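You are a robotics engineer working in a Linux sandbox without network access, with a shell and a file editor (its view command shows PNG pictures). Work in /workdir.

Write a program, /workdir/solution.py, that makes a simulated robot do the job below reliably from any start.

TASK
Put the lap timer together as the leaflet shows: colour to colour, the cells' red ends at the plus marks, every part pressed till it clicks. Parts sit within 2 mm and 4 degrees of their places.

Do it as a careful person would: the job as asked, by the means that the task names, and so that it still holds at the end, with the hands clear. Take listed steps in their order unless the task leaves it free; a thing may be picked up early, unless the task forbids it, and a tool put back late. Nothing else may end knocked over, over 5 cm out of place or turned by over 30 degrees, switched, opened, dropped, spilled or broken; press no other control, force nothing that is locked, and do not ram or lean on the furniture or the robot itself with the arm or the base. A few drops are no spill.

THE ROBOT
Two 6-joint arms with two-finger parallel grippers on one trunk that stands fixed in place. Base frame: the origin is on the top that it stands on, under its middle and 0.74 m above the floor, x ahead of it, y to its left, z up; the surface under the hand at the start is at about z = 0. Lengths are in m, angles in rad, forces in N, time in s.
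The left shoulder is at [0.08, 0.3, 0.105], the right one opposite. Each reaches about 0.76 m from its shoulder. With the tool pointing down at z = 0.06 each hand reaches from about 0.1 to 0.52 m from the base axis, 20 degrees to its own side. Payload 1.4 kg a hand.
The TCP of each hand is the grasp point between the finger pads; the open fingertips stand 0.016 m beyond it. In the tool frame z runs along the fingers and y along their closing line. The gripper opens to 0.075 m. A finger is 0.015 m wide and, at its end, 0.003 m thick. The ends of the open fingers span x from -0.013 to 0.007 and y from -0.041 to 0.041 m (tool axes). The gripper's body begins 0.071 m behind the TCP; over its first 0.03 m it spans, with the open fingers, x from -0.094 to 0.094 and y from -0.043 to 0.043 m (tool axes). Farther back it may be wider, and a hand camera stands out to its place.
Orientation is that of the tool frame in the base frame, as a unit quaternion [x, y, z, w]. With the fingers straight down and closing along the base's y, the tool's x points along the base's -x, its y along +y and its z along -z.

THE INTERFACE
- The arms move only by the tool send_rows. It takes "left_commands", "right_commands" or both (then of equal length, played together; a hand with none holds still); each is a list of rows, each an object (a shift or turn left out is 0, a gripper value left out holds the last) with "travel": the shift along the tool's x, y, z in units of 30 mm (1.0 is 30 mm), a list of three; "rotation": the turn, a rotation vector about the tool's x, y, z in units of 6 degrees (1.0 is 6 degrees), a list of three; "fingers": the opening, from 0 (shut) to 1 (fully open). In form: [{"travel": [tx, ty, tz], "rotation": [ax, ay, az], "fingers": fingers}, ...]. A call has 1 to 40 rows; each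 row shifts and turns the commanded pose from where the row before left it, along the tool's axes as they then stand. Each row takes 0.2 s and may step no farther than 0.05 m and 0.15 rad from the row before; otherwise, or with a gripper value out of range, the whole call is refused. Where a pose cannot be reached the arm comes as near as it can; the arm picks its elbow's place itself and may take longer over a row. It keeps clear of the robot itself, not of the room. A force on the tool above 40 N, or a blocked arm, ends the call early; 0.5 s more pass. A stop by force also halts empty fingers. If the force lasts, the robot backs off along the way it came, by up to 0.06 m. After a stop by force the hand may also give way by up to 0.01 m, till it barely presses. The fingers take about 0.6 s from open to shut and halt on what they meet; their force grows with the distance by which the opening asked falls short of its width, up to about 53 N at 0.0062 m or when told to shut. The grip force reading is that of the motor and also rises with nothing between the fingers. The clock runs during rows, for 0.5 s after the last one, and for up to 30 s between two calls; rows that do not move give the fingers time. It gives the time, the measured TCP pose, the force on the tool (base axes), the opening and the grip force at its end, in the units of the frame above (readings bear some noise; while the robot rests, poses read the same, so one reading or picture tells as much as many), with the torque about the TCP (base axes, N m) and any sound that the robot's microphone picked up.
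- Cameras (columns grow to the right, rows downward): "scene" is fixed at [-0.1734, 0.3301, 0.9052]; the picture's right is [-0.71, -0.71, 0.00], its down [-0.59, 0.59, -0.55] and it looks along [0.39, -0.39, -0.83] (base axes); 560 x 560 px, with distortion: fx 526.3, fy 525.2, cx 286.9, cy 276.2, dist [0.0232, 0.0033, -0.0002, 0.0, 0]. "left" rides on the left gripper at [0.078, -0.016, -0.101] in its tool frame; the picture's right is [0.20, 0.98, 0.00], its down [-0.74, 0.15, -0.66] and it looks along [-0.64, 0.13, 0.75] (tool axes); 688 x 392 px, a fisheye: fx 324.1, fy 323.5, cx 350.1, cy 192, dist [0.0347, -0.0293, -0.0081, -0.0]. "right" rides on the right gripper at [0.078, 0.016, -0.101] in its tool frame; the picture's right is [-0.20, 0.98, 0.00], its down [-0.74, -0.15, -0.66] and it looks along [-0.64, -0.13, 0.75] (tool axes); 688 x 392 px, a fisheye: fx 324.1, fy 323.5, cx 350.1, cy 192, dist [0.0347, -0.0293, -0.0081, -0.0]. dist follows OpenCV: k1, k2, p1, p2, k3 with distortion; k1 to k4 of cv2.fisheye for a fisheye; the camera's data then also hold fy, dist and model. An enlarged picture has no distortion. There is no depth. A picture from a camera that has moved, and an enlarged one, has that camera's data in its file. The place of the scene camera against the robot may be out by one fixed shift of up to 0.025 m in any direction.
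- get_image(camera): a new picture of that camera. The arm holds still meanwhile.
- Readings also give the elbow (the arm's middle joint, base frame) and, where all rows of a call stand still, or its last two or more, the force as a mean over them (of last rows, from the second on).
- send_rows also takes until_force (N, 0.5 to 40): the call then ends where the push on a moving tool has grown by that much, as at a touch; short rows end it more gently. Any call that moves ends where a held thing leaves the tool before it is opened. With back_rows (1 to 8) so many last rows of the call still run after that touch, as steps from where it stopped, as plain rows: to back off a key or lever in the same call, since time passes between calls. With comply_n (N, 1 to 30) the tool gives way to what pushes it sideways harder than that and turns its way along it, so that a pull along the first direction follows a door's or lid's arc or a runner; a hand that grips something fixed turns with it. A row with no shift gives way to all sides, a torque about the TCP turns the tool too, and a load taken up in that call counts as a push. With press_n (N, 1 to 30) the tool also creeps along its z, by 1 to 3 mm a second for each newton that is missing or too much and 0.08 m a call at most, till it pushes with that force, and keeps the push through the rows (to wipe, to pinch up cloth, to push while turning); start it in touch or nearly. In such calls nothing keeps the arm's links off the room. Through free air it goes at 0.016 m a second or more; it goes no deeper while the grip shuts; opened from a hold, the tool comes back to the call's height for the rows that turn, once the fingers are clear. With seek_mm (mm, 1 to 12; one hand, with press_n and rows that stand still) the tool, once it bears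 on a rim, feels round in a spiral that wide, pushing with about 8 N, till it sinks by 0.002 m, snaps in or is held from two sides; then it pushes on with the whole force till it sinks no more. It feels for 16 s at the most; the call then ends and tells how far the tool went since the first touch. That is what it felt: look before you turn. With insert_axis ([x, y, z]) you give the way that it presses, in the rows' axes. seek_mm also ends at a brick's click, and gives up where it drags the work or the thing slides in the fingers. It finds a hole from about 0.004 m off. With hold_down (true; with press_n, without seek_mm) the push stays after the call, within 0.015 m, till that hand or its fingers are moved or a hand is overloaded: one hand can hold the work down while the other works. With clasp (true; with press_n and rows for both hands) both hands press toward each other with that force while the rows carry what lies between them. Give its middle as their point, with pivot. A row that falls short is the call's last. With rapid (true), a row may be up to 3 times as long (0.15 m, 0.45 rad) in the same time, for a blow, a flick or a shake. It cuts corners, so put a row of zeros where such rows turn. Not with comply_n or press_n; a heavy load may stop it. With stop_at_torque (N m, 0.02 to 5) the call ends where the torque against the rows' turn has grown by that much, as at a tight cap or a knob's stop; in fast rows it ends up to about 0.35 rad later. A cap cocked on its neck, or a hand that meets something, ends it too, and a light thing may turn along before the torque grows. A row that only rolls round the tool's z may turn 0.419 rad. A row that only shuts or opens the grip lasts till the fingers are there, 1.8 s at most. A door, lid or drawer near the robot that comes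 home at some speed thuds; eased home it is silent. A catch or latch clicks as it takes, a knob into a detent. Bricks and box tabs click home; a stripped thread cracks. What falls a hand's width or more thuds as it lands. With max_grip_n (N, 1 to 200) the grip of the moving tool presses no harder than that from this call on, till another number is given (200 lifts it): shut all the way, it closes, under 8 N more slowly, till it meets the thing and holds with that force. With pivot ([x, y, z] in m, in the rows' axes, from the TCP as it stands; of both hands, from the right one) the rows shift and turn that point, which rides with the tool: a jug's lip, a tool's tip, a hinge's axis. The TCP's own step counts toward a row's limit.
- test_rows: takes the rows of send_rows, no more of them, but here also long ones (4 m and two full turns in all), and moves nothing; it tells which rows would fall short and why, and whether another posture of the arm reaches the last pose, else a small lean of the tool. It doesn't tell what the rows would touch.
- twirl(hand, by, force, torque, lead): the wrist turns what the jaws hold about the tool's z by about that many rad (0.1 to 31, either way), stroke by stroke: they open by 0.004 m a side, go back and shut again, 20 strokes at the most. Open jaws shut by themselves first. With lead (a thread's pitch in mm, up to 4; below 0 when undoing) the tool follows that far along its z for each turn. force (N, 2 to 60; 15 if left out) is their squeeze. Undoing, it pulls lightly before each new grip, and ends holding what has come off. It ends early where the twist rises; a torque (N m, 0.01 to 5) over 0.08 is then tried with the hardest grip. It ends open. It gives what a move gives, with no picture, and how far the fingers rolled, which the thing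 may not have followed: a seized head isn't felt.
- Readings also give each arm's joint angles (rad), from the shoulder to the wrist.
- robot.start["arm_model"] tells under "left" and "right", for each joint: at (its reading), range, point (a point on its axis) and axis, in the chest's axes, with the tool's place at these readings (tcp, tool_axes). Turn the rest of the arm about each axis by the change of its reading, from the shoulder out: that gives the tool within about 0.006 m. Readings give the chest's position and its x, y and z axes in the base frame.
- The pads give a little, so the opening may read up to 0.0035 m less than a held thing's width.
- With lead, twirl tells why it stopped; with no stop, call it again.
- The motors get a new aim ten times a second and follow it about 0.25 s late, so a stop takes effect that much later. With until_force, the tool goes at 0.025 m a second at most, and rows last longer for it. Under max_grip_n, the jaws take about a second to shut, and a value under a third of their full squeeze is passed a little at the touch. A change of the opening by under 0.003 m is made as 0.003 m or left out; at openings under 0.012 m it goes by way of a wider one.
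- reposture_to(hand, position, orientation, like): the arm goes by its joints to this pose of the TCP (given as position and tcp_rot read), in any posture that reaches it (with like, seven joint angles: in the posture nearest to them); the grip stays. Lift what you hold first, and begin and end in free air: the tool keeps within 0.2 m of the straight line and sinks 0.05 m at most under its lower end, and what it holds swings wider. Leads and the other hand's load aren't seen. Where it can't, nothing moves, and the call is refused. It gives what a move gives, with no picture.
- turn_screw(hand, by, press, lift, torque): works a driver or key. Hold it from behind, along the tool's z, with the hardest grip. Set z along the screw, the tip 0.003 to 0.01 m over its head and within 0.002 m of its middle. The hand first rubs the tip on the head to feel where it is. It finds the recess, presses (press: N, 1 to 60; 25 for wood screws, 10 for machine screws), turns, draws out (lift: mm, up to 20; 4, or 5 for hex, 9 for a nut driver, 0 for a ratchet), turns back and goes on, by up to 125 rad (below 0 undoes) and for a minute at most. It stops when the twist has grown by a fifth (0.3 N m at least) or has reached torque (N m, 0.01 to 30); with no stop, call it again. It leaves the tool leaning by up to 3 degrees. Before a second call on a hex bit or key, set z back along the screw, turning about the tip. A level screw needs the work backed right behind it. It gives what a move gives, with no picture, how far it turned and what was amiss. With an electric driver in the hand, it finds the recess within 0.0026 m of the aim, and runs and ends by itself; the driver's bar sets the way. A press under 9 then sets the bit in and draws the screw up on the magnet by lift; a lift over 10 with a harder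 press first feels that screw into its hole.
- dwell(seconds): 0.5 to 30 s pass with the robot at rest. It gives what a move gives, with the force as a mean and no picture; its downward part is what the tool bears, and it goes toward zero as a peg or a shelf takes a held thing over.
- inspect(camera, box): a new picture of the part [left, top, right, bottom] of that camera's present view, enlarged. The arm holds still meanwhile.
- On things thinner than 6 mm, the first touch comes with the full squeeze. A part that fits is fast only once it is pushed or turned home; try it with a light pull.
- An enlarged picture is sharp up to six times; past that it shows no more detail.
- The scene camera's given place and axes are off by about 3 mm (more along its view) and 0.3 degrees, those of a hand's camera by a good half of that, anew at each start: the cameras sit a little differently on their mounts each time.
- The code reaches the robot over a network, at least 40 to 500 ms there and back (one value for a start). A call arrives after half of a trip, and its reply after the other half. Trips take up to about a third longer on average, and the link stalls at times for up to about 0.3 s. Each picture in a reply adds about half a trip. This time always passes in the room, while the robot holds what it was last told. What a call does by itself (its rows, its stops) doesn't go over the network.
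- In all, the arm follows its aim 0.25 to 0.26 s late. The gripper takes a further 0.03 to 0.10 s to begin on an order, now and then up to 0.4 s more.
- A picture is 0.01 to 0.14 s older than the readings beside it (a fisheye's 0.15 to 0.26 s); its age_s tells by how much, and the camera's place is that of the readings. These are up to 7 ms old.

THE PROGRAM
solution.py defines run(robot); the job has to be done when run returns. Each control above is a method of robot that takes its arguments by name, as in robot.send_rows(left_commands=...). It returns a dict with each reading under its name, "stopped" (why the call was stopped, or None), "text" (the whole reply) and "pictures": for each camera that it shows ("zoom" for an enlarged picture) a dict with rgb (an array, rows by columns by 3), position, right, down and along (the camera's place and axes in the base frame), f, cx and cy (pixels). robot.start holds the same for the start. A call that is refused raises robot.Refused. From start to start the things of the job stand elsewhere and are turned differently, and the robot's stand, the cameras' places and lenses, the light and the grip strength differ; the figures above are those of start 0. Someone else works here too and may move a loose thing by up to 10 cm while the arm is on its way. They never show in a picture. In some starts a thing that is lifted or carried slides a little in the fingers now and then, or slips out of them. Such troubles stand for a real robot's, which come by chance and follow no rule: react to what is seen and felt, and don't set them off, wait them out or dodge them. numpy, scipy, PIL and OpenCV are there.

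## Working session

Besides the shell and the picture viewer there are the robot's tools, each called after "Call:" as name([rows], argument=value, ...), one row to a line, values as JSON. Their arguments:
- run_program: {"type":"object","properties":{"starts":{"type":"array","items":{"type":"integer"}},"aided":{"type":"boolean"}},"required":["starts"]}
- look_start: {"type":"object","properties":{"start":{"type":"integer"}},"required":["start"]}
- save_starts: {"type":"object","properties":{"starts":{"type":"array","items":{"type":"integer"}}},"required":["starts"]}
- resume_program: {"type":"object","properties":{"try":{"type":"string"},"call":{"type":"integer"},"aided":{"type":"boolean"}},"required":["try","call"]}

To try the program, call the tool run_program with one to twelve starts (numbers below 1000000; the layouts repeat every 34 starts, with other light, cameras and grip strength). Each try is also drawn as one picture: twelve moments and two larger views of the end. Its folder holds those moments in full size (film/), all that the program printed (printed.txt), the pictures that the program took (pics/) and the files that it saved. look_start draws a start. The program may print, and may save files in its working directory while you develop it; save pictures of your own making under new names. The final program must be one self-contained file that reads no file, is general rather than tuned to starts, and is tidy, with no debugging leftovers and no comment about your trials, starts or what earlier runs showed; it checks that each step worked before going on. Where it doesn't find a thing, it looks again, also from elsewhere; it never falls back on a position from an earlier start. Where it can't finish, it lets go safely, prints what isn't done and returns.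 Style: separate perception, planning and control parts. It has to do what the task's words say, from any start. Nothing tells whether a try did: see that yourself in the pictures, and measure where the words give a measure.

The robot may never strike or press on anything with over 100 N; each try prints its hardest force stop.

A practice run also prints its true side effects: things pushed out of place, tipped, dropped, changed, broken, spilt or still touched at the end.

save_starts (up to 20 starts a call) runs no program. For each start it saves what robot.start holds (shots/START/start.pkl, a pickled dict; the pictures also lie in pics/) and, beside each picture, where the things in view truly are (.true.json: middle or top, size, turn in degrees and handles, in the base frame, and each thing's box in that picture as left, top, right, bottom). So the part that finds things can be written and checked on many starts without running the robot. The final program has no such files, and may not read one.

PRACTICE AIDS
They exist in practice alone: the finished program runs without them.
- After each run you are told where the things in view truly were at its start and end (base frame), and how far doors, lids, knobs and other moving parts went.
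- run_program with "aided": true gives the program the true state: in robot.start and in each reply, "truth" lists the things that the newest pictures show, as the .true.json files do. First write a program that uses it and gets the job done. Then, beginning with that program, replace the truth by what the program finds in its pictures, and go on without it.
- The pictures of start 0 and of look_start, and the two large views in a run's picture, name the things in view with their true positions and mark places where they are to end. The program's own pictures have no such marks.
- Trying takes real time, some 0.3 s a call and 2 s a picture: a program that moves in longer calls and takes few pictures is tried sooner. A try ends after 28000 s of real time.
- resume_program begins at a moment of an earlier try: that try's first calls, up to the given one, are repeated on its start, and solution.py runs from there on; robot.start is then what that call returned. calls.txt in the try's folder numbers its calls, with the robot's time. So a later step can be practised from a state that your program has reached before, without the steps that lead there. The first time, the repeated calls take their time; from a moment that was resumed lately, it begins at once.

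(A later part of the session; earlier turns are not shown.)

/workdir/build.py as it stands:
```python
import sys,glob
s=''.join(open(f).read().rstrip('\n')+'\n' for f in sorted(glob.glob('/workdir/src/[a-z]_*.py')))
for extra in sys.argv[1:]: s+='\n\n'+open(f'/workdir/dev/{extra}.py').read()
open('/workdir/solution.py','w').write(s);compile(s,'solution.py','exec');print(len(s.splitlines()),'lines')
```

View /workdir/v/wood.png

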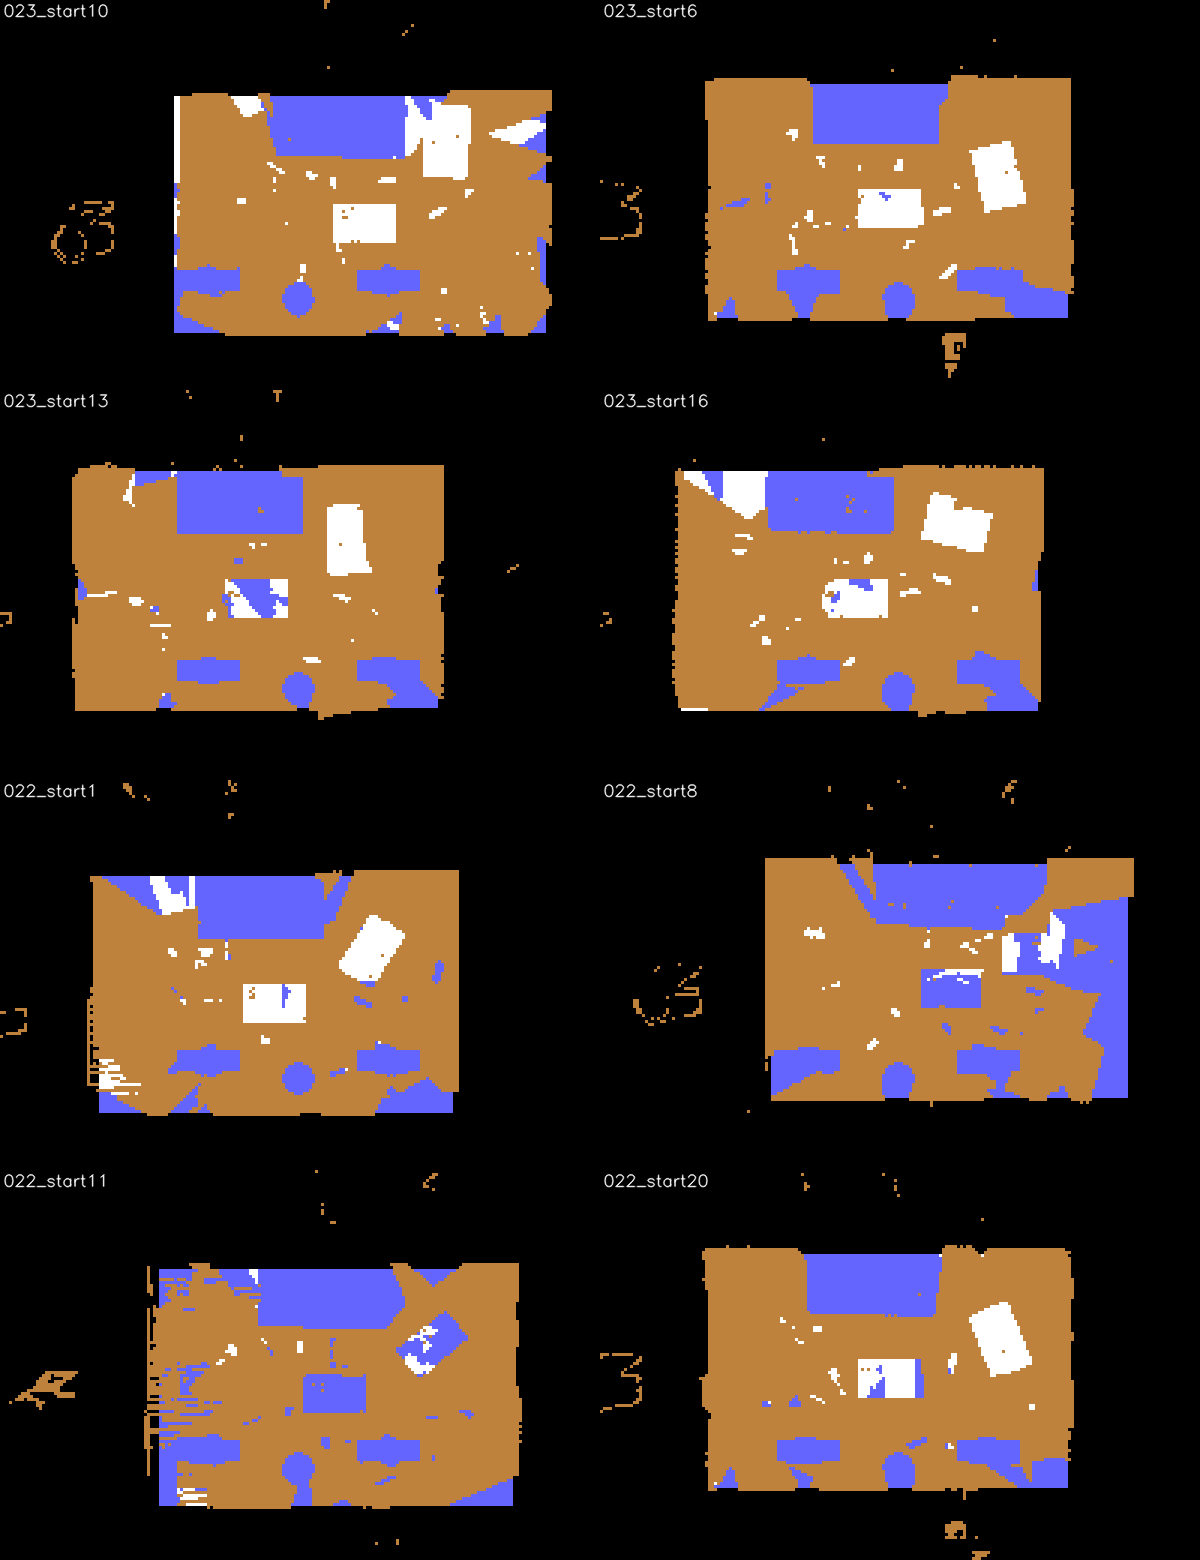

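View /workdir/runs/023_start10/film/11_1674s.png

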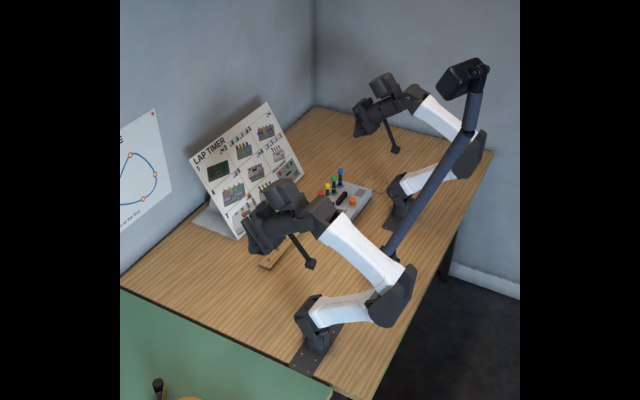

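```bash
cd /workdir; python build.py x_common xj
```

```text
2620 lines
```

Call:
run_program(starts=[17,18,21,22])

```text
start 17: the program ran to its end; ended at 1691 s after 889 calls; force stops 0; side effects: none; picture: runs/024_start17/film.png
truly, at the start (base frame, m): red receiver middle [0.297, 0.599, 0.011], turned -5.0 degrees; yellow receiver middle [0.191, 0.535, 0.011], turned 136.0 degrees; green receiver middle [0.261, 0.466, 0.011], turned 163.0 degrees; blue receiver middle [0.126, 0.179, 0.011], turned -91.0 degrees; purple cell middle [0.23, -0.095, 0.009], turned -74.0 degrees; purple cell middle [0.165, 0.031, 0.013], turned -95.0 degrees; processor module middle [0.135, -0.189, 0.014], turned 114.0 degrees; grey timer lid middle [0.478, -0.211, 0.024], turned -130.0 degrees; red stub aerial middle [0.484, 0.406, 0.008], turned 105.0 degrees; yellow stub aerial middle [0.367, 0.241, 0.008], turned 78.0 degrees; green stub aerial middle [0.405, 0.527, 0.008], turned -38.0 degrees; blue stub aerial middle [0.453, 0.21, 0.008], turned 156.0 degrees; orange menu knob middle [0.463, 0.09, 0.008], turned 175.0 degrees; peg block middle [0.341, 0.372, 0.011], turned -81.0 degrees; timer base middle [0.3, 0.13, 0.016], turned -90.0 degrees; leaflet middle [0.609, 0.17, 0.133], turned -90.0 degrees
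truly, at the end (base frame, m): red receiver middle [0.334, 0.202, 0.037], turned -90.0 degrees; yellow receiver middle [0.334, 0.154, 0.037], turned -90.0 degrees; green receiver middle [0.334, 0.106, 0.037], turned -91.0 degrees; blue receiver middle [0.334, 0.058, 0.037], turned -90.0 degrees; processor module middle [0.266, 0.13, 0.036], turned -90.0 degrees; grey timer lid middle [0.3, 0.13, 0.037], turned -90.0 degrees; red stub aerial middle [0.342, 0.202, 0.08], turned 165.0 degrees; yellow stub aerial middle [0.342, 0.154, 0.08], turned -140.0 degrees; green stub aerial middle [0.342, 0.106, 0.08], turned 74.0 degrees; blue stub aerial middle [0.342, 0.058, 0.08], turned 74.0 degrees; orange menu knob middle [0.26, 0.13, 0.054], turned 33.0 degrees; peg block middle [0.341, 0.372, 0.011], turned -81.0 degrees; timer base middle [0.3, 0.13, 0.016], turned -90.0 degrees; cell rest middle [0.14, 0.033, 0.004], turned -95.0 degrees; leaflet middle [0.609, 0.17, 0.133], turned -90.0 degrees
RESULT [] troubles 4 cpu 278

start 18: the program ran to its end; ended at 1401 s after 792 calls; force stops 0; side effects: none; picture: runs/024_start18/film.png
truly, at the start (base frame, m): red receiver middle [0.42, 0.119, 0.011], turned 107.0 degrees; yellow receiver middle [0.211, 0.542, 0.011], turned -15.0 degrees; green receiver middle [0.315, 0.325, 0.011], turned 104.0 degrees; blue receiver middle [0.137, 0.119, 0.011], turned -62.0 degrees; purple cell middle [0.192, -0.05, 0.009], turned -15.0 degrees; purple cell middle [0.318, -0.083, 0.013], turned 23.0 degrees; processor module middle [0.212, -0.127, 0.014], turned 93.0 degrees; grey timer lid middle [0.335, -0.29, 0.024], turned 118.0 degrees; red stub aerial middle [0.363, 0.55, 0.008], turned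 116.0 degrees; yellow stub aerial middle [0.46, 0.392, 0.008], turned 55.0 degrees; green stub aerial middle [0.373, 0.258, 0.008], turned 82.0 degrees; blue stub aerial middle [0.182, 0.457, 0.008], turned 81.0 degrees; peg block middle [0.38, 0.385, 0.011], turned -90.0 degrees; timer base middle [0.3, 0.13, 0.016], turned -90.0 degrees; leaflet middle [0.619, 0.21, 0.133], turned -89.0 degrees; cell rest middle [0.348, -0.085, 0.004], turned -80.0 degrees
truly, at the end (base frame, m): red receiver middle [0.334, 0.202, 0.037], turned -90.0 degrees; yellow receiver middle [0.334, 0.154, 0.037], turned -90.0 degrees; green receiver middle [0.334, 0.106, 0.037], turned -90.0 degrees; blue receiver middle [0.334, 0.058, 0.037], turned -89.0 degrees; processor module middle [0.266, 0.13, 0.036], turned -90.0 degrees; grey timer lid middle [0.3, 0.13, 0.037], turned -90.0 degrees; red stub aerial middle [0.342, 0.202, 0.08], turned -140.0 degrees; yellow stub aerial middle [0.342, 0.154, 0.08], turned 120.0 degrees; green stub aerial middle [0.342, 0.106, 0.08], turned 106.0 degrees; blue stub aerial middle [0.342, 0.058, 0.08], turned -153.0 degrees; orange menu knob middle [0.26, 0.13, 0.054], turned -172.0 degrees; peg block middle [0.38, 0.385, 0.011], turned -90.0 degrees; timer base middle [0.3, 0.13, 0.016], turned -90.0 degrees; cell rest middle [0.348, -0.085, 0.004], turned -80.0 degrees; leaflet middle [0.619, 0.21, 0.133], turned -89.0 degrees
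RESULT [] troubles 3 cpu 255

start 21: the program ran to its end; ended at 1384 s after 800 calls; force stops 0; side effects: none; picture: runs/024_start21/film.png
truly, at the start (base frame, m): red receiver middle [0.452, 0.254, 0.011], turned 36.0 degrees; yellow receiver middle [0.296, 0.222, 0.011], turned -153.0 degrees; green receiver middle [0.109, 0.081, 0.011], turned 113.0 degrees; purple cell middle [0.151, -0.251, 0.009], turned 13.0 degrees; purple cell middle [0.239, -0.266, 0.013], turned 180.0 degrees; processor module middle [0.178, 0.001, 0.014], turned 83.0 degrees; grey timer lid middle [0.396, -0.307, 0.024], turned -85.0 degrees; red stub aerial middle [0.291, 0.15, 0.008], turned -154.0 degrees; yellow stub aerial middle [0.48, 0.146, 0.008], turned -133.0 degrees; green stub aerial middle [0.289, 0.33, 0.008], turned -137.0 degrees; blue stub aerial middle [0.463, -0.164, 0.008], turned 173.0 degrees; orange menu knob middle [0.287, -0.42, 0.008], turned 20.0 degrees; peg block middle [0.38, 0.185, 0.011], turned -90.0 degrees; cell rest middle [0.26, -0.259, 0.004], turned -91.0 degrees; timer base middle [0.3, -0.07, 0.016], turned -90.0 degrees; leaflet middle [0.61, -0.05, 0.133], turned -90.0 degrees
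truly, at the end (base frame, m): red receiver middle [0.334, 0.002, 0.037], turned -90.0 degrees; yellow receiver middle [0.334, -0.046, 0.037], turned -90.0 degrees; green receiver middle [0.334, -0.094, 0.037], turned -91.0 degrees; blue receiver middle [0.334, -0.142, 0.037], turned -90.0 degrees; processor module middle [0.266, -0.07, 0.036], turned -90.0 degrees; grey timer lid middle [0.3, -0.07, 0.037], turned -90.0 degrees; red stub aerial middle [0.342, 0.002, 0.08], turned -135.0 degrees; yellow stub aerial middle [0.342, -0.046, 0.08], turned 74.0 degrees; green stub aerial middle [0.342, -0.094, 0.08], turned -89.0 degrees; blue stub aerial middle [0.342, -0.142, 0.08], turned 56.0 degrees; orange menu knob middle [0.26, -0.07, 0.054], turned 40.0 degrees; cell rest middle [0.26, -0.259, 0.004], turned -91.0 degrees; peg block middle [0.38, 0.185, 0.011], turned -90.0 degrees; timer base middle [0.3, -0.07, 0.016], turned -90.0 degrees
RESULT [] troubles 3 cpu 264

start 22: the program ran to its end; ended at 1455 s after 804 calls; force stops 0; side effects: none; picture: runs/024_start22/film.png
truly, at the start (base frame, m): red receiver middle [0.299, 0.297, 0.011], turned -177.0 degrees; yellow receiver middle [0.31, 0.205, 0.011], turned 36.0 degrees; green receiver middle [0.111, 0.057, 0.011], turned 127.0 degrees; blue receiver middle [0.473, -0.097, 0.011], turned 116.0 degrees; purple cell middle [0.154, -0.252, 0.009], turned -79.0 degrees; purple cell middle [0.319, -0.269, 0.009], turned 135.0 degrees; processor module middle [0.438, -0.309, 0.014], turned 27.0 degrees; grey timer lid middle [0.286, -0.503, 0.024], turned -82.0 degrees; red stub aerial middle [0.487, -0.167, 0.008], turned -46.0 degrees; yellow stub aerial middle [0.245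, 0.286, 0.008], turned -50.0 degrees; green stub aerial middle [0.144, -0.036, 0.008], turned 151.0 degrees; blue stub aerial middle [0.39, -0.229, 0.008], turned 169.0 degrees; orange menu knob middle [0.177, -0.151, 0.008], turned -174.0 degrees; cell rest middle [0.257, -0.31, 0.004], turned -90.0 degrees; peg block middle [0.38, 0.135, 0.011], turned -90.0 degrees; timer base middle [0.3, -0.12, 0.016], turned -90.0 degrees
truly, at the end (base frame, m): red receiver middle [0.334, -0.048, 0.037], turned -89.0 degrees; yellow receiver middle [0.334, -0.096, 0.037], turned -90.0 degrees; green receiver middle [0.334, -0.144, 0.037], turned -90.0 degrees; blue receiver middle [0.334, -0.192, 0.037], turned -90.0 degrees; processor module middle [0.266, -0.12, 0.036], turned -90.0 degrees; grey timer lid middle [0.3, -0.12, 0.037], turned -90.0 degrees; red stub aerial middle [0.342, -0.048, 0.08], turned 60.0 degrees; yellow stub aerial middle [0.342, -0.096, 0.08], turned 175.0 degrees; green stub aerial middle [0.342, -0.144, 0.08], turned -43.0 degrees; blue stub aerial middle [0.342, -0.192, 0.08], turned -60.0 degrees; orange menu knob middle [0.26, -0.12, 0.054], turned 108.0 degrees; cell rest middle [0.257, -0.31, 0.004], turned -90.0 degrees; timer base middle [0.3, -0.12, 0.016], turned -90.0 degrees; peg block middle [0.38, 0.135, 0.011], turned -90.0 degrees
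RESULT [] troubles 0 cpu 259
```

```bash
cd /workdir; cat > dev/snd.sh <<'EOF'
for d in /workdir/runs/$1_*; do echo $(basename $d) $(grep -h "heard" $d/log.txt | sed -E 's/^(\[[0-9]+\]).*heard:?/\1/; s/\|.*//' | tr '\n' ' '); grep -h "Trouble\|prod touch\|seek" $d/log.txt | tr -s ' ' | cut -c1-150; done
EOF
bash dev/snd.sh 024
```

```text
024_start17 [169] snap [237] snap [305] snap [353] snap [384] snap [417] snap [488] snap [523] snap [592] snap [639] snap, pop [721] snap [789] snap [841] snap [885] snap
[105] Trouble: the hand can't be brought there
[253] Trouble: the fingers did not get round the green receiver
[258] Trouble: the green receiver is not where it was seen
[487] seek [ 0.1 1.2 2.8 -0.6 -0.2 0.4] False
[650] prod touch [ 1.2 -0.5 0.9 -0.3 -0.4 -0.1] False
[800] prod touch [ 0.2 -0.5 0.9 -0.6 -0.3 -0.4] False
[813] prod touch [ 0.1 0.2 0.3 -0.3 -0.4 -0.2] False
[826] prod touch [-0.7 -0.2 0. -0.5 -0.3 -0. ] False
[839] prod touch [ 2.2 0.1 1.6 -0.2 -0.4 -0.2] False
[871] seek [-0.7 0.5 10.7 -0.7 -0.5 -0.2] False
[871] Trouble: the knob did not go into its seat
024_start18 [145] snap [234] snap [281] snap [329] snap [361] snap [392] snap [440] snap [475] snap [545] snap, pop [546] snap [593] snap [661] snap [730] snap, pop [731] snap [788] snap
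[163] Trouble: the left arm was stopped: stopped in row 22 (left hand): the held thing left the tool; the commanded pose is now the measured one
[440] seek [-0.6 1.1 1.9 -0.2 0.4 0.3] True
[700] Trouble: the left arm was stopped: stopped in row 7 (left hand): the held thing left the tool; the commanded pose is now the measured one
[754] Trouble: the knob can't be made out in the fingers
024_start21 [153] snap [201] snap [270] snap [343] snap [390] snap [420] snap [471] snap [504] snap [591] snap [641] snap [695] snap [748] snap [796] snap
[315] Trouble: the blue receiver is not where it was seen
[389] prod touch [-1. -1.1 3.2 -0. 0.3 0. ] False
[503] seek [ 1.2 -0.4 1. -2. 0.3 0.2] False
[559] Trouble: the right arm was stopped: stopped in row 7 (right hand): the held thing left the tool; the commanded pose is now the measured one
[766] Trouble: the right arm was stopped: stopped in row 5 (right hand): the held thing left the tool; the commanded pose is now the measured one
[796] seek [ 0.9 -1.8 1.2 1.3 0.3 -0.2] True
024_start22 [139] snap [210] snap [260] snap [311] snap [342] snap [372] snap [439] snap [471] snap [521] snap [641] snap, pop [653] snap [724] snap [773] snap [800] snap
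[193] seek [ 0. 0.5 4.2 -2. -0.3 -0.1] False
[209] prod touch [-1.5 0.4 0.5 0.1 -0.2 0.2] False
[520] seek [-1.2 0.1 -0.2 1.6 -0.3 -0.6] False
[652] prod touch [ 0.8 0.7 1.4 0.2 -0.3 -0. ] False
```

```bash
cd /workdir && ls && wc -l src/* && cat build.py && grep -n "print(" src/*.py
```

```text
build.py
dev
mont.py
pics
runs
shots
solution.py
src
start0
t2.py
tru.py
tru.txt
v
   320 src/a_geometry.py
   177 src/b_things.py
   116 src/c_arms.py
   279 src/d_vision.py
   234 src/e_finding.py
    55 src/f_calibration.py
    76 src/g_bench.py
   230 src/h_space.py
   210 src/i_routes.py
   147 src/k_control.py
   153 src/m_worker.py
   163 src/n_survey.py
   348 src/p_handling.py
    79 src/z_job.py
  2587 total
import sys,glob
s=''.join(open(f).read().rstrip('\n')+'\n' for f in sorted(glob.glob('/workdir/src/[a-z]_*.py')))
for extra in sys.argv[1:]: s+='\n\n'+open(f'/workdir/dev/{extra}.py').read()
open('/workdir/solution.py','w').write(s);compile(s,'solution.py','exec');print(len(s.splitlines()),'lines')
src/e_finding.py:129:        print("   slab", round(best, 2), pose is not None and (pose[:2, 3], heading(pose[:3, 0]) / DEG))
src/n_survey.py:132:        print("   examine", part.kind.name, [round(s.merit) for s in sightings], "q%.2f f%.2f" % (max(s.fit.quality for s in sightings), max(s.fill for s in sightings)), best and (difference(best.pose, part.pose) / np.repeat([MM, DEG], 3)).round(1))
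src/n_survey.py:149:        print("   timer", round(fit.quality, 2), fit.count, (difference(fit.pose, bench.base @ offset) / np.repeat([MM, DEG], 3)).round(1), fit.count and (np.sqrt(np.diag(fit.covariance)) / np.repeat([MM, DEG], 3)).round(2))
src/p_handling.py:103:        print("   take", part.kind.name, move.side, "cost %.1f" % move.cost, "tool", move.tool[:3, 3], move.tool[2, :3], "w", round(move.width, 4), round(move.opening, 4))
src/p_handling.py:115:        print("   sank", touched, sank, "width", arm.width())
src/p_handling.py:166:        print("   in hand", round(best.merit), round(steady.merit), "q%.2f f%.2f" % (best.fit.quality, best.fill), (difference(inverse(tool) @ best.pose, load.in_hand) / np.repeat([MM, DEG], 3)).round(1))
src/p_handling.py:188:        print("   set down", move.side, "cost %.1f" % move.cost, "tool", move.tool[:3, 3], move.tool[2, :3], "up", move.pose[2, :3])
src/p_handling.py:243:            print("   off by", (error / np.repeat([MM, DEG], 3)).round(1))
src/p_handling.py:253:        print("   seat", part.kind.name, side, "cost %.1f" % move.cost, "tool", move.tool[:3, 3], move.tool[2, :3], "w", round(move.width, 4), round(move.opening, 4))
src/p_handling.py:276:        print("   above", (difference(arm.tool(), goal) / np.repeat([MM, DEG], 3)).round(1))
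src/p_handling.py:278:        print("   touch", (difference(arm.tool(), goal) / np.repeat([MM, DEG], 3)).round(1), self.clicked())
src/p_handling.py:283:            print("   seek", (difference(arm.tool(), goal) / np.repeat([MM, DEG], 3)).round(1), self.clicked())
src/p_handling.py:295:                print("   press", force, (difference(arm.tool(), goal) / np.repeat([MM, DEG], 3)).round(1), self.clicked())
src/p_handling.py:330:        print("   prod touch", (difference(arm.tool(), goal) / np.repeat([MM, DEG], 3)).round(1), self.clicked())
src/z_job.py:35:                print("Trouble:", trouble)
src/z_job.py:74:        print(f"Stopped because {trouble}.")
src/z_job.py:79:    print(f"Not done: {', '.join(undone)}." if undone else "Done: every part has clicked home.")
```

```bash
cd /workdir && cat src/z_job.py && cat src/p_handling.py
```

```text
# ======================================================================================
# The job
# ======================================================================================

class Job:
    PATIENCE = 12  # troubles with one part

    def __init__(self, robot):
        self.bench = Bench()
        self.worker = Worker(robot, self.bench)
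        self.survey = Survey(self.worker)
        self.handler = Handler(self.worker, self.survey)

    def assemble(self):
        for step in self.bench.steps:
            while waiting := [part for part in step if part.state != "seated"]:
                part = min(waiting, key=lambda p: (p.state == "loose", p.troubles // 4, self.handler.ease(p, waiting)))
                pops = self.worker.link.pops
                self.fit(part)
                if self.worker.link.pops > pops:
                    self.handler.secure([part])
            self.handler.secure(self.bench.mounted())

    def fit(self, part):
        """Work on a part till it is seated, or lies loose after some troubles."""
        limit = part.troubles + 4
        for tools in self.worker.barred.values():
            tools.clear()
        while part.state != "seated" and (part.troubles < limit or part.state != "loose"):
            try:
                self.advance(part)
            except Trouble as trouble:
                print("Trouble:", trouble)
                part.troubles += 1
                with contextlib.suppress(Trouble):
                    self.handler.recover()
                if part.troubles >= self.PATIENCE:
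                    raise

    def advance(self, part):
        """Do the next thing toward seating a part."""
        for side, load in self.worker.loads.items():
            if load:
                return self.handler.deliver(side, aside=load.part is not part)
        if part.state == "placed":
            return self.handler.press(part)
        if part.pose is None:
            return self.survey.search(part)
        try:
            return self.handler.take(part)
        except Blocked:
            return self.handler.clear_round(part)

    def leave(self):
        """Put down what is held, and take the hands well away."""
        for side, load in self.worker.loads.items():
            with contextlib.suppress(Trouble):
                if load:
                    self.handler.deliver(side, aside=True)
            with contextlib.suppress(Trouble):
                if self.worker.loads[side]:
                    self.handler.put_down_here(side)
                self.worker.rest([side])


def run(robot):
    job = Job(robot)
    try:
        job.survey.begin()
        job.assemble()
    except Trouble as trouble:
        print(f"Stopped because {trouble}.")
    job.leave()
    undone = [part.kind.name for part in job.bench.parts if part.state != "seated"]
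    if job.handler.undone():
        undone.append("a catch that came undone")
    print(f"Not done: {', '.join(undone)}." if undone else "Done: every part has clicked home.")


# ======================================================================================
# Handling the parts
# ======================================================================================

class Blocked(Trouble):
    """No grip can take a part where it lies."""


class Handler:
    """Takes parts, sets them down, and seats them."""

    TOUCH, GRIP_PRESSES, TIP_PRESSES = 6, (10, 16, 22), (10, 18, 28)  # N
    LEAD = 0.012  # how far over its entry a part is lined up
    STEADINESS = 40  # by how much a sighting must be better for it to be believed that a part has slipped

    def __init__(self, worker, survey):
        self.worker, self.survey, self.bench = worker, survey, worker.bench
        self.clicks = 0  # how many had been heard when the last part was brought to its seat

    def spaces(self, *left_out, added=()):
        terrain = Terrain([*self.bench.things(*left_out), *STANDS, *added], self.bench.table)
        return [self.worker.space(side, terrain) for side in MIRROR]

    def route(self, part, aside=False, *left_out):
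        return Route(self.spaces(part, *left_out), self.bench, part, None if aside else self.bench.base @ part.seat)

    def ease(self, part, rivals):
        """How many ways there will be to take a part once its rivals are seated; infinite if there is none now."""
        if part.pose is None:
            return -1
        seated = [(rival.kind.shape, self.bench.base @ rival.seat) for rival in rivals if rival is not part]
        now, later = (Route(self.spaces(part, added=added), self.bench, part, None).choices(part.pose)
                      for added in ([], seated))
        return later if now else np.inf

    def approach(self, moves, height, taking=False):
        """Bring the hand over the first of these moves that it can get to, and bar those that it can't.

        For taking, the fingers are opened wide if there is room, so that the camera sees past them."""
        barred = self.worker.barred
        open_moves = (move for move in moves if not any(alike(move.tool, tool) for tool in barred[move.side]))
        for move in itertools.islice(open_moves, 10):
            if any(self.hover(move, height, opening) for opening in ((FULL_OPENING, move.opening) if taking else [move.width])):
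                if taking or self.can_descend(move):
                    return move
            barred[move.side].append(move.tool)
        raise NoWay("the hand can't be brought there")

    def hover(self, move, height, opening):
        worker, side = self.worker, move.side
        tool = worker.space(side).clear_above(move.tool, height, opening, worker.load_probes(side))
        with contextlib.suppress(NoWay):
            if tool is not None:
                worker.go(side, worker.arms[side].build.joints(tool), None if worker.loads[side] else opening)
                return True
        return False

    def can_descend(self, move):
        arm = self.worker.arms[move.side]
        return arm.can_follow(arm.line_to(move.tool))

    def withdraw(self, side, height=HOVER):
        arm = self.worker.arms[side]
        arm.aim = arm.reading()
        arm.slide(raised(arm.tool(), height), speed=0.3)

    def recover(self):
        """After a trouble: note what has left the fingers, and get the hands up and clear."""
        for side, arm in self.worker.arms.items():
            load = self.worker.loads[side]
            if load:
                arm.aim = arm.reading()
                arm.play([arm.aim] * 3)
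            if load and arm.width() < load.width - 0.006:
                load.part.pose, self.worker.loads[side] = arm.tool() @ load.in_hand, None
                self.survey.lose(load.part)
            if not self.worker.space(side).is_clear(arm.tool(), round(arm.width(), 3), self.worker.load_probes(side)):
                self.withdraw(side, 0.03)

    def clear_round(self, part):
        """Move one of a part's neighbours out of the way, if may be one that alone keeps the fingers from it."""
        def distance(other):
            return length(carry(other.pose, other.kind.shape.middle) - part.pose[:3, 3]) - other.kind.shape.radius

        near = [other for other in self.bench.parts if other is not part and other.state == "loose"
                and other.pose is not None and distance(other) < 0.08]
        for other in sorted(near, key=lambda o: (not self.route(part, False, o).takings(part.pose), distance(o))):
            try:
                return self.deliver(self.take(other, aside=True), aside=True)
            except Blocked:
                continue
        raise Trouble(f"nothing round the {part.kind.name} can be moved")

    def take(self, part, aside=False):
        """Grip a loose part, lift it and see how it sits in the fingers; tells which hand has it."""
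        move = self.hover_over(part, aside)
        part.takings += 1
        if part.takings % 6 == 0:
            raise Trouble(f"the {part.kind.name} has been taken up again and again")
        arm = self.worker.arms[move.side]
        print("   take", part.kind.name, move.side, "cost %.1f" % move.cost, "tool", move.tool[:3, 3], move.tool[2, :3], "w", round(move.width, 4), round(move.opening, 4))
        arm.fingers(move.opening)
        if not self.can_descend(move):
            self.worker.barred[move.side].append(move.tool)
            raise NoWay(f"the hand can't go down to the {part.kind.name}")
        arm.slide(raised(move.tool, HOVER))
        arm.close_in(over(move.tool, (0.04, 0.032, 0.026)))
        touched = arm.sink(0.026, self.TOUCH + 2)
        short = arm.tool()[2, 3] - move.tool[2, 3]
        sank = (difference(arm.tool(), move.tool) / np.repeat([MM, DEG], 3)).round(1)
        if short < 0.006:
            arm.fingers(0)
        print("   sank", touched, sank, "width", arm.width())
        if short >= 0.006 or not -0.005 < arm.width() - move.width < 0.003:
            arm.fingers(move.opening)
            self.withdraw(move.side)
            raise Trouble(f"the fingers did not get round the {part.kind.name}")
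        in_hand = inverse(arm.tool()) @ move.pose
        in_hand[1, 3] -= carry(in_hand @ inverse(move.pose) @ move.tool, PINCH)[1]
        self.worker.loads[move.side], part.state = Load(part, in_hand, move.width), "held"
        self.withdraw(move.side, 0.035)
        self.look_in_hand(move.side)
        return move.side

    def hover_over(self, part, aside):
        """Get a hand over a loose part, and a fresh look at it; the move that takes it from there."""
        move = side = None
        for _ in range(6):
            moves = self.route(part, aside).takings(part.pose, move)
            if moves and move and moves[0].resembles(move):
                return moves[0]
            if moves:
                move = self.approach(moves, HOVER, taking=True)
                side = move.side
            elif side is None:
                side = self.worker.face(part.pose[:3, 3], 0.1 + part.kind.shape.radius * 1.5)
            else:
                raise Blocked(f"no grip can take the {part.kind.name} where it lies")
            if not self.survey.examine(side, part):
                break
        raise Trouble(f"the {part.kind.name} is not where it was seen")

    def look_in_hand(self, side):
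        """Find anew how the part sits in the fingers."""
        arm, load = self.worker.arms[side], self.worker.loads[side]
        kind, tool = load.part.kind, arm.tool()
        pose, pinch = tool @ load.in_hand, carry(tool, PINCH)
        view = self.worker.view(side, carry(pose, kind.shape.middle), kind.shape.radius + 0.015)

        def sight(angle, slip, play=3, swing=10):
            guess = spin_about(pinch, angle * DEG * tool[:3, 1]) @ shift(tool[:3, :3] @ slip) @ pose
            belief = stiffness((play, min(play, 2), play), (1.5, swing, 1.5), tool[:3, :3], pinch - guess[:3, 3])
            sighting = Sighting(view, kind, guess, [], belief, 0.004)
            if tool[:3, 1] @ sighting.fit.covariance[3:, 3:] @ tool[:3, 1] > (3.5 * DEG) ** 2:
                sighting.merit = -np.inf  # seen end on, the part doesn't tell how it has swung
            return sighting

        steady = sight(0, 0 * X, 1.2, 2)
        steady.merit += self.STEADINESS
        best = max(steady, *(sight(angle, 0 * X) for angle in (0, -12, 12)), key=lambda sighting: sighting.merit)
        if best.fit.quality < 0.55 or best.fill < 0.7:
            slips = itertools.product((0, -15, 15, -35, 35, -60, 60), 0.007 * np.array([0 * X, X, -X, Z, 2 * Z]))
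            best = max(best, *(sight(*slip) for slip in slips), key=lambda sighting: sighting.merit)
        print("   in hand", round(best.merit), round(steady.merit), "q%.2f f%.2f" % (best.fit.quality, best.fill), (difference(inverse(tool) @ best.pose, load.in_hand) / np.repeat([MM, DEG], 3)).round(1))
        load.sure = best.fit.quality > 0.45 and best.fill > 0.55
        if load.sure:
            load.in_hand = inverse(tool) @ best.pose

    def deliver(self, side, aside=False):
        """Seat the held part if its grip allows that, else set it down for a better one."""
        load = self.worker.loads[side]
        route, grip = self.route(load.part, aside), inverse(load.in_hand)
        seatings = route.seatings(side, grip, load.width) if load.sure and load.tries < 3 else []
        load.tries += 1
        if load.tries > 6:
            return self.put_down_here(side)
        try:
            timer = self.peek(seatings[0]) if seatings and load.part.kind is LID else None
            move = self.approach(seatings, load.part.kind.entry + self.LEAD)
        except NoWay:
            return self.set_down(self.approach(route.leavings(side, grip, load.width), 0.025))
        return self.seat(move, timer)

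    def set_down(self, move):
        arm, load = self.worker.arms[move.side], self.worker.loads[move.side]
        print("   set down", move.side, "cost %.1f" % move.cost, "tool", move.tool[:3, 3], move.tool[2, :3], "up", move.pose[2, :3])
        lowest = carry(arm.tool() @ load.in_hand, load.part.kind.shape.points)[:, 2].min()
        arm.sink(lowest + 0.008, self.TOUCH)
        self.let_go(move.side, move.opening, move.pose, "loose")

    def put_down_here(self, side):
        arm, load = self.worker.arms[side], self.worker.loads[side]
        arm.sink(arm.tool()[2, 3], self.TOUCH)
        self.let_go(side, load.width + 0.01, arm.tool() @ load.in_hand, "loose")

    def let_go(self, side, opening, pose, state):
        arm, part = self.worker.arms[side], self.worker.loads[side].part
        arm.fingers(opening)
        self.worker.loads[side], part.pose, part.state = None, pose, state
        self.withdraw(side)

    def sight_timer(self, side, point, radius):
        """The timer's pose as a hand's camera sees it round a point."""
        load = self.worker.loads[side]
        held = [(load.part.kind.shape, self.worker.arms[side].tool() @ load.in_hand)] if load else []
        timer = self.survey.sight_timer(self.worker.view(side, point, radius), held)
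        if timer is None:
            self.survey.find_timer(side)
            raise Trouble("the timer can't be made out where it stood")
        return timer

    def peek(self, move):
        """With the lid held to one side, look at the base that it will hide; the timer's pose."""
        side, base = move.side, self.bench.base
        offsets = np.array(list(itertools.product(spaced(-0.16, 0.16, 0.04), spaced(-0.2, 0.2, 0.025), (0.06, 0.1))))
        tools = np.array([shift(base[:3, :3] @ offset) for offset in offsets]) @ move.tool
        shares = self.worker.shares_in_view(side, tools, carry(base, BOARD_SPOTS))
        costs = (self.worker.space(side).stance_costs(tools, move.width) + 12 * np.linalg.norm(offsets, axis=1)
                 - 4 * np.minimum(shares, 0.55))
        try:
            self.approach([Move(side, tools[i], move.pose, move.width, move.opening, costs[i])
                           for i, in cheapest(np.where(shares > 0.35, costs, np.inf))], 0)
        except NoWay:
            return base
        self.worker.barred[side].append(self.worker.arms[side].tool())
        return self.sight_timer(side, base[:3, 3], 0.13)

    def line_up(self, side, timer):
        """Bring the held part right over its seat; the tool's pose at which it will be seated."""
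        arm, load = self.worker.arms[side], self.worker.loads[side]
        part, height = load.part, load.part.kind.entry + self.LEAD
        self.look_in_hand(side)
        if not load.sure:
            raise Trouble(f"the {part.kind.name} can't be made out in the fingers")
        for _ in range(5):
            held = arm.tool() @ load.in_hand
            seat = (self.sight_timer(side, (self.bench.base @ part.seat)[:3, 3], 0.08) if timer is None else timer) @ part.seat
            if part.kind.round:
                seat = seat @ spins(2, heading((seat[:3, :3].T @ held[:3, :3])[:, 0]))
            goal, error = seat @ inverse(load.in_hand), difference(held, raised(seat, height))
            print("   off by", (error / np.repeat([MM, DEG], 3)).round(1))
            beside = length(error[:2]) > 0.003 or length(error[3:]) > 3 * DEG
            if not beside and error[2] < 0.01:
                return goal
            arm.close_in(over(goal, [height + (max(error[2], 0) if beside else 0)]))
        raise Trouble(f"the {part.kind.name} can't be lined up with its seat")

    def seat(self, move, timer):
        side = move.side
        arm, part = self.worker.arms[side], self.worker.loads[side].part
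        print("   seat", part.kind.name, side, "cost %.1f" % move.cost, "tool", move.tool[:3, 3], move.tool[2, :3], "w", round(move.width, 4), round(move.opening, 4))
        goal, self.clicks = self.line_up(side, timer), self.worker.link.clicks
        try:
            self.insert(side, goal)
        except Trouble:
            if not self.clicked():
                raise
        self.push_home(arm, goal, self.GRIP_PRESSES)
        part.presses = 0
        self.let_go(side, move.opening, self.bench.base @ part.seat, "seated" if self.clicked() else "placed")

    def insert(self, side, goal):
        """Lower the held part till it is well into its seat."""
        arm, load = self.worker.arms[side], self.worker.loads[side]
        kind = load.part.kind

        def height():
            return 0 if self.clicked() else arm.tool()[2, 3] - goal[2, 3]

        if kind is CELL:
            arm.close_in(end_first(goal, goal @ load.in_hand))
        else:
            arm.close_in(over(goal, kind.entry + np.array([0.009, 0.006, 0.004, 0.002])))
        print("   above", (difference(arm.tool(), goal) / np.repeat([MM, DEG], 3)).round(1))
        arm.sink(height() + 0.006, self.TOUCH)
        print("   touch", (difference(arm.tool(), goal) / np.repeat([MM, DEG], 3)).round(1), self.clicked())
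        if height() > kind.catch:
            self.worker.view(side, carry(goal @ load.in_hand, kind.shape.middle), kind.shape.radius + 0.02)
        if height() > kind.catch and kind is not CELL:
            arm.feel_for_hole()
            print("   seek", (difference(arm.tool(), goal) / np.repeat([MM, DEG], 3)).round(1), self.clicked())
        if height() > kind.catch + 1.5 * MM:
            raise Trouble(f"the {kind.name} did not go into its seat")

    def clicked(self):
        return self.worker.link.clicks > self.clicks

    def push_home(self, arm, goal, forces):
        """Push ever harder till there is a click, unless the tool gets so low that it can't be bearing on the part."""
        for force in forces:
            if not self.clicked() and arm.tool()[2, 3] > goal[2, 3] - 0.004:
                arm.sink(0.03, force)
                print("   press", force, (difference(arm.tool(), goal) / np.repeat([MM, DEG], 3)).round(1), self.clicked())

    def press(self, part):
        """Press a part that has not clicked; from the second time on, only if it is seen to sit right."""
        part.presses += 1
        if part.presses > 1:
            self.check_seat(part)
        self.prod(part)
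        if not self.clicked():
            raise Trouble(f"the {part.kind.name} does not click")
        part.state = "seated"

    def check_seat(self, part):
        seat = self.bench.base @ part.seat
        side = self.worker.face(carry(seat, part.kind.button), 0.1 + part.kind.shape.radius * 1.5)
        if not self.survey.examine(side, part):
            raise Trouble(f"the {part.kind.name} is not on its seat")
        error = difference(part.pose, seat)
        skew = angle_between(part.pose[:3, 2], seat[:3, 2]) if part.kind.round else length(error[3:])
        if length(error[:2]) > 0.005 or skew > (4 if part.kind is LID else 9) * DEG or part.presses > 3:
            part.state = "loose"
            raise Trouble(f"the {part.kind.name} sits askew")
        part.pose = seat

    def prod(self, part):
        """Push a part with the shut fingertips, if they find it at about the height of its seat."""
        point, above = carry(self.bench.base @ part.seat, part.kind.button), 3 * MM
        frames = (spins(2, evenly(24))[:, None] @ spins(1, np.array([-24, -12, 0, 12, 24]) * DEG)).reshape(-1, 4, 4)
        tools = shift(point + above * Z) @ spin(np.pi * X) @ frames @ shift(-FINGERTIP)
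        costs = np.array([hold_costs(space, tools, np.zeros(len(tools)))[0] for space in self.spaces()])
        move = self.approach([Move(list(MIRROR)[a], tools[t], part.pose, 0, 0, costs[a, t]) for a, t in cheapest(costs)], 0.03)
        arm = self.worker.arms[move.side]
        goal = raised(self.sight_timer(move.side, point, 0.08) @ inverse(self.bench.base) @ move.tool, -above)
        arm.close_in(over(goal, (0.028, 0.023, 0.02)))
        arm.sink(0.026, self.TOUCH)
        print("   prod touch", (difference(arm.tool(), goal) / np.repeat([MM, DEG], 3)).round(1), self.clicked())
        if arm.tool()[2, 3] - goal[2, 3] < part.kind.catch + 3 * MM:
            self.push_home(arm, goal, self.TIP_PRESSES)
        self.withdraw(move.side)

    def undone(self):
        """Whether a catch that was heard to come undone has not been heard to take again."""
        link = self.worker.link
        return link.pops > 0 and link.clicks - link.pops < len(self.bench.mounted())

    def secure(self, parts):
        """As long as a catch is undone, press those of the parts once more that can be got at, the last one first."""
        for part in reversed(parts):
            if part.state == "seated" and self.undone():
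                self.clicks = self.worker.link.clicks
                with contextlib.suppress(Trouble):
                    self.prod(part)
            if part.kind is LID:
                break
```

```bash
cd /workdir && cat dev/snd.sh; cat dev/lg.sh; bash dev/snd.sh 024 2>&1 | head -120
```

```text
for d in /workdir/runs/$1_*; do echo $(basename $d) $(grep -h "heard" $d/log.txt | sed -E 's/^(\[[0-9]+\]).*heard:?/\1/; s/\|.*//' | tr '\n' ' '); grep -h "Trouble\|prod touch\|seek" $d/log.txt | tr -s ' ' | cut -c1-150; done
#!/bin/bash
# compact log: lg.sh run [from-call] [to-call]
awk -v a=${2:-0} -v b=${3:-99999} '{n=substr($1,2,length($1)-2)+0; if(n>=a&&n<=b) print}' /workdir/runs/$1/log.txt | grep -v -E "stops so far[^|]*\| stopped in row [0-9]+ \([a-z]+ hand\): FORCE|stops so far[^|]*$" | sed -e 's/stops so far[^|]*| //' -e 's/  */ /g' -e 's/\[ /[/g' -e 's/ \]/]/g' -e 's/; the commanded pose.*//' | cut -c1-${W:-170}
024_start17 [169] snap [237] snap [305] snap [353] snap [384] snap [417] snap [488] snap [523] snap [592] snap [639] snap, pop [721] snap [789] snap [841] snap [885] snap
[105] Trouble: the hand can't be brought there
[253] Trouble: the fingers did not get round the green receiver
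[258] Trouble: the green receiver is not where it was seen
[487] seek [ 0.1 1.2 2.8 -0.6 -0.2 0.4] False
[650] prod touch [ 1.2 -0.5 0.9 -0.3 -0.4 -0.1] False
[800] prod touch [ 0.2 -0.5 0.9 -0.6 -0.3 -0.4] False
[813] prod touch [ 0.1 0.2 0.3 -0.3 -0.4 -0.2] False
[826] prod touch [-0.7 -0.2 0. -0.5 -0.3 -0. ] False
[839] prod touch [ 2.2 0.1 1.6 -0.2 -0.4 -0.2] False
[871] seek [-0.7 0.5 10.7 -0.7 -0.5 -0.2] False
[871] Trouble: the knob did not go into its seat
024_start18 [145] snap [234] snap [281] snap [329] snap [361] snap [392] snap [440] snap [475] snap [545] snap, pop [546] snap [593] snap [661] snap [730] snap, pop [731] snap [788] snap
[163] Trouble: the left arm was stopped: stopped in row 22 (left hand): the held thing left the tool; the commanded pose is now the measured one
[440] seek [-0.6 1.1 1.9 -0.2 0.4 0.3] True
[700] Trouble: the left arm was stopped: stopped in row 7 (left hand): the held thing left the tool; the commanded pose is now the measured one
[754] Trouble: the knob can't be made out in the fingers
024_start21 [153] snap [201] snap [270] snap [343] snap [390] snap [420] snap [471] snap [504] snap [591] snap [641] snap [695] snap [748] snap [796] snap
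[315] Trouble: the blue receiver is not where it was seen
[389] prod touch [-1. -1.1 3.2 -0. 0.3 0. ] False
[503] seek [ 1.2 -0.4 1. -2. 0.3 0.2] False
[559] Trouble: the right arm was stopped: stopped in row 7 (right hand): the held thing left the tool; the commanded pose is now the measured one
[766] Trouble: the right arm was stopped: stopped in row 5 (right hand): the held thing left the tool; the commanded pose is now the measured one
[796] seek [ 0.9 -1.8 1.2 1.3 0.3 -0.2] True
024_start22 [139] snap [210] snap [260] snap [311] snap [342] snap [372] snap [439] snap [471] snap [521] snap [641] snap, pop [653] snap [724] snap [773] snap [800] snap
[193] seek [ 0. 0.5 4.2 -2. -0.3 -0.1] False
[209] prod touch [-1.5 0.4 0.5 0.1 -0.2 0.2] False
[520] seek [-1.2 0.1 -0.2 1.6 -0.3 -0.6] False
[652] prod touch [ 0.8 0.7 1.4 0.2 -0.3 -0. ] False
```

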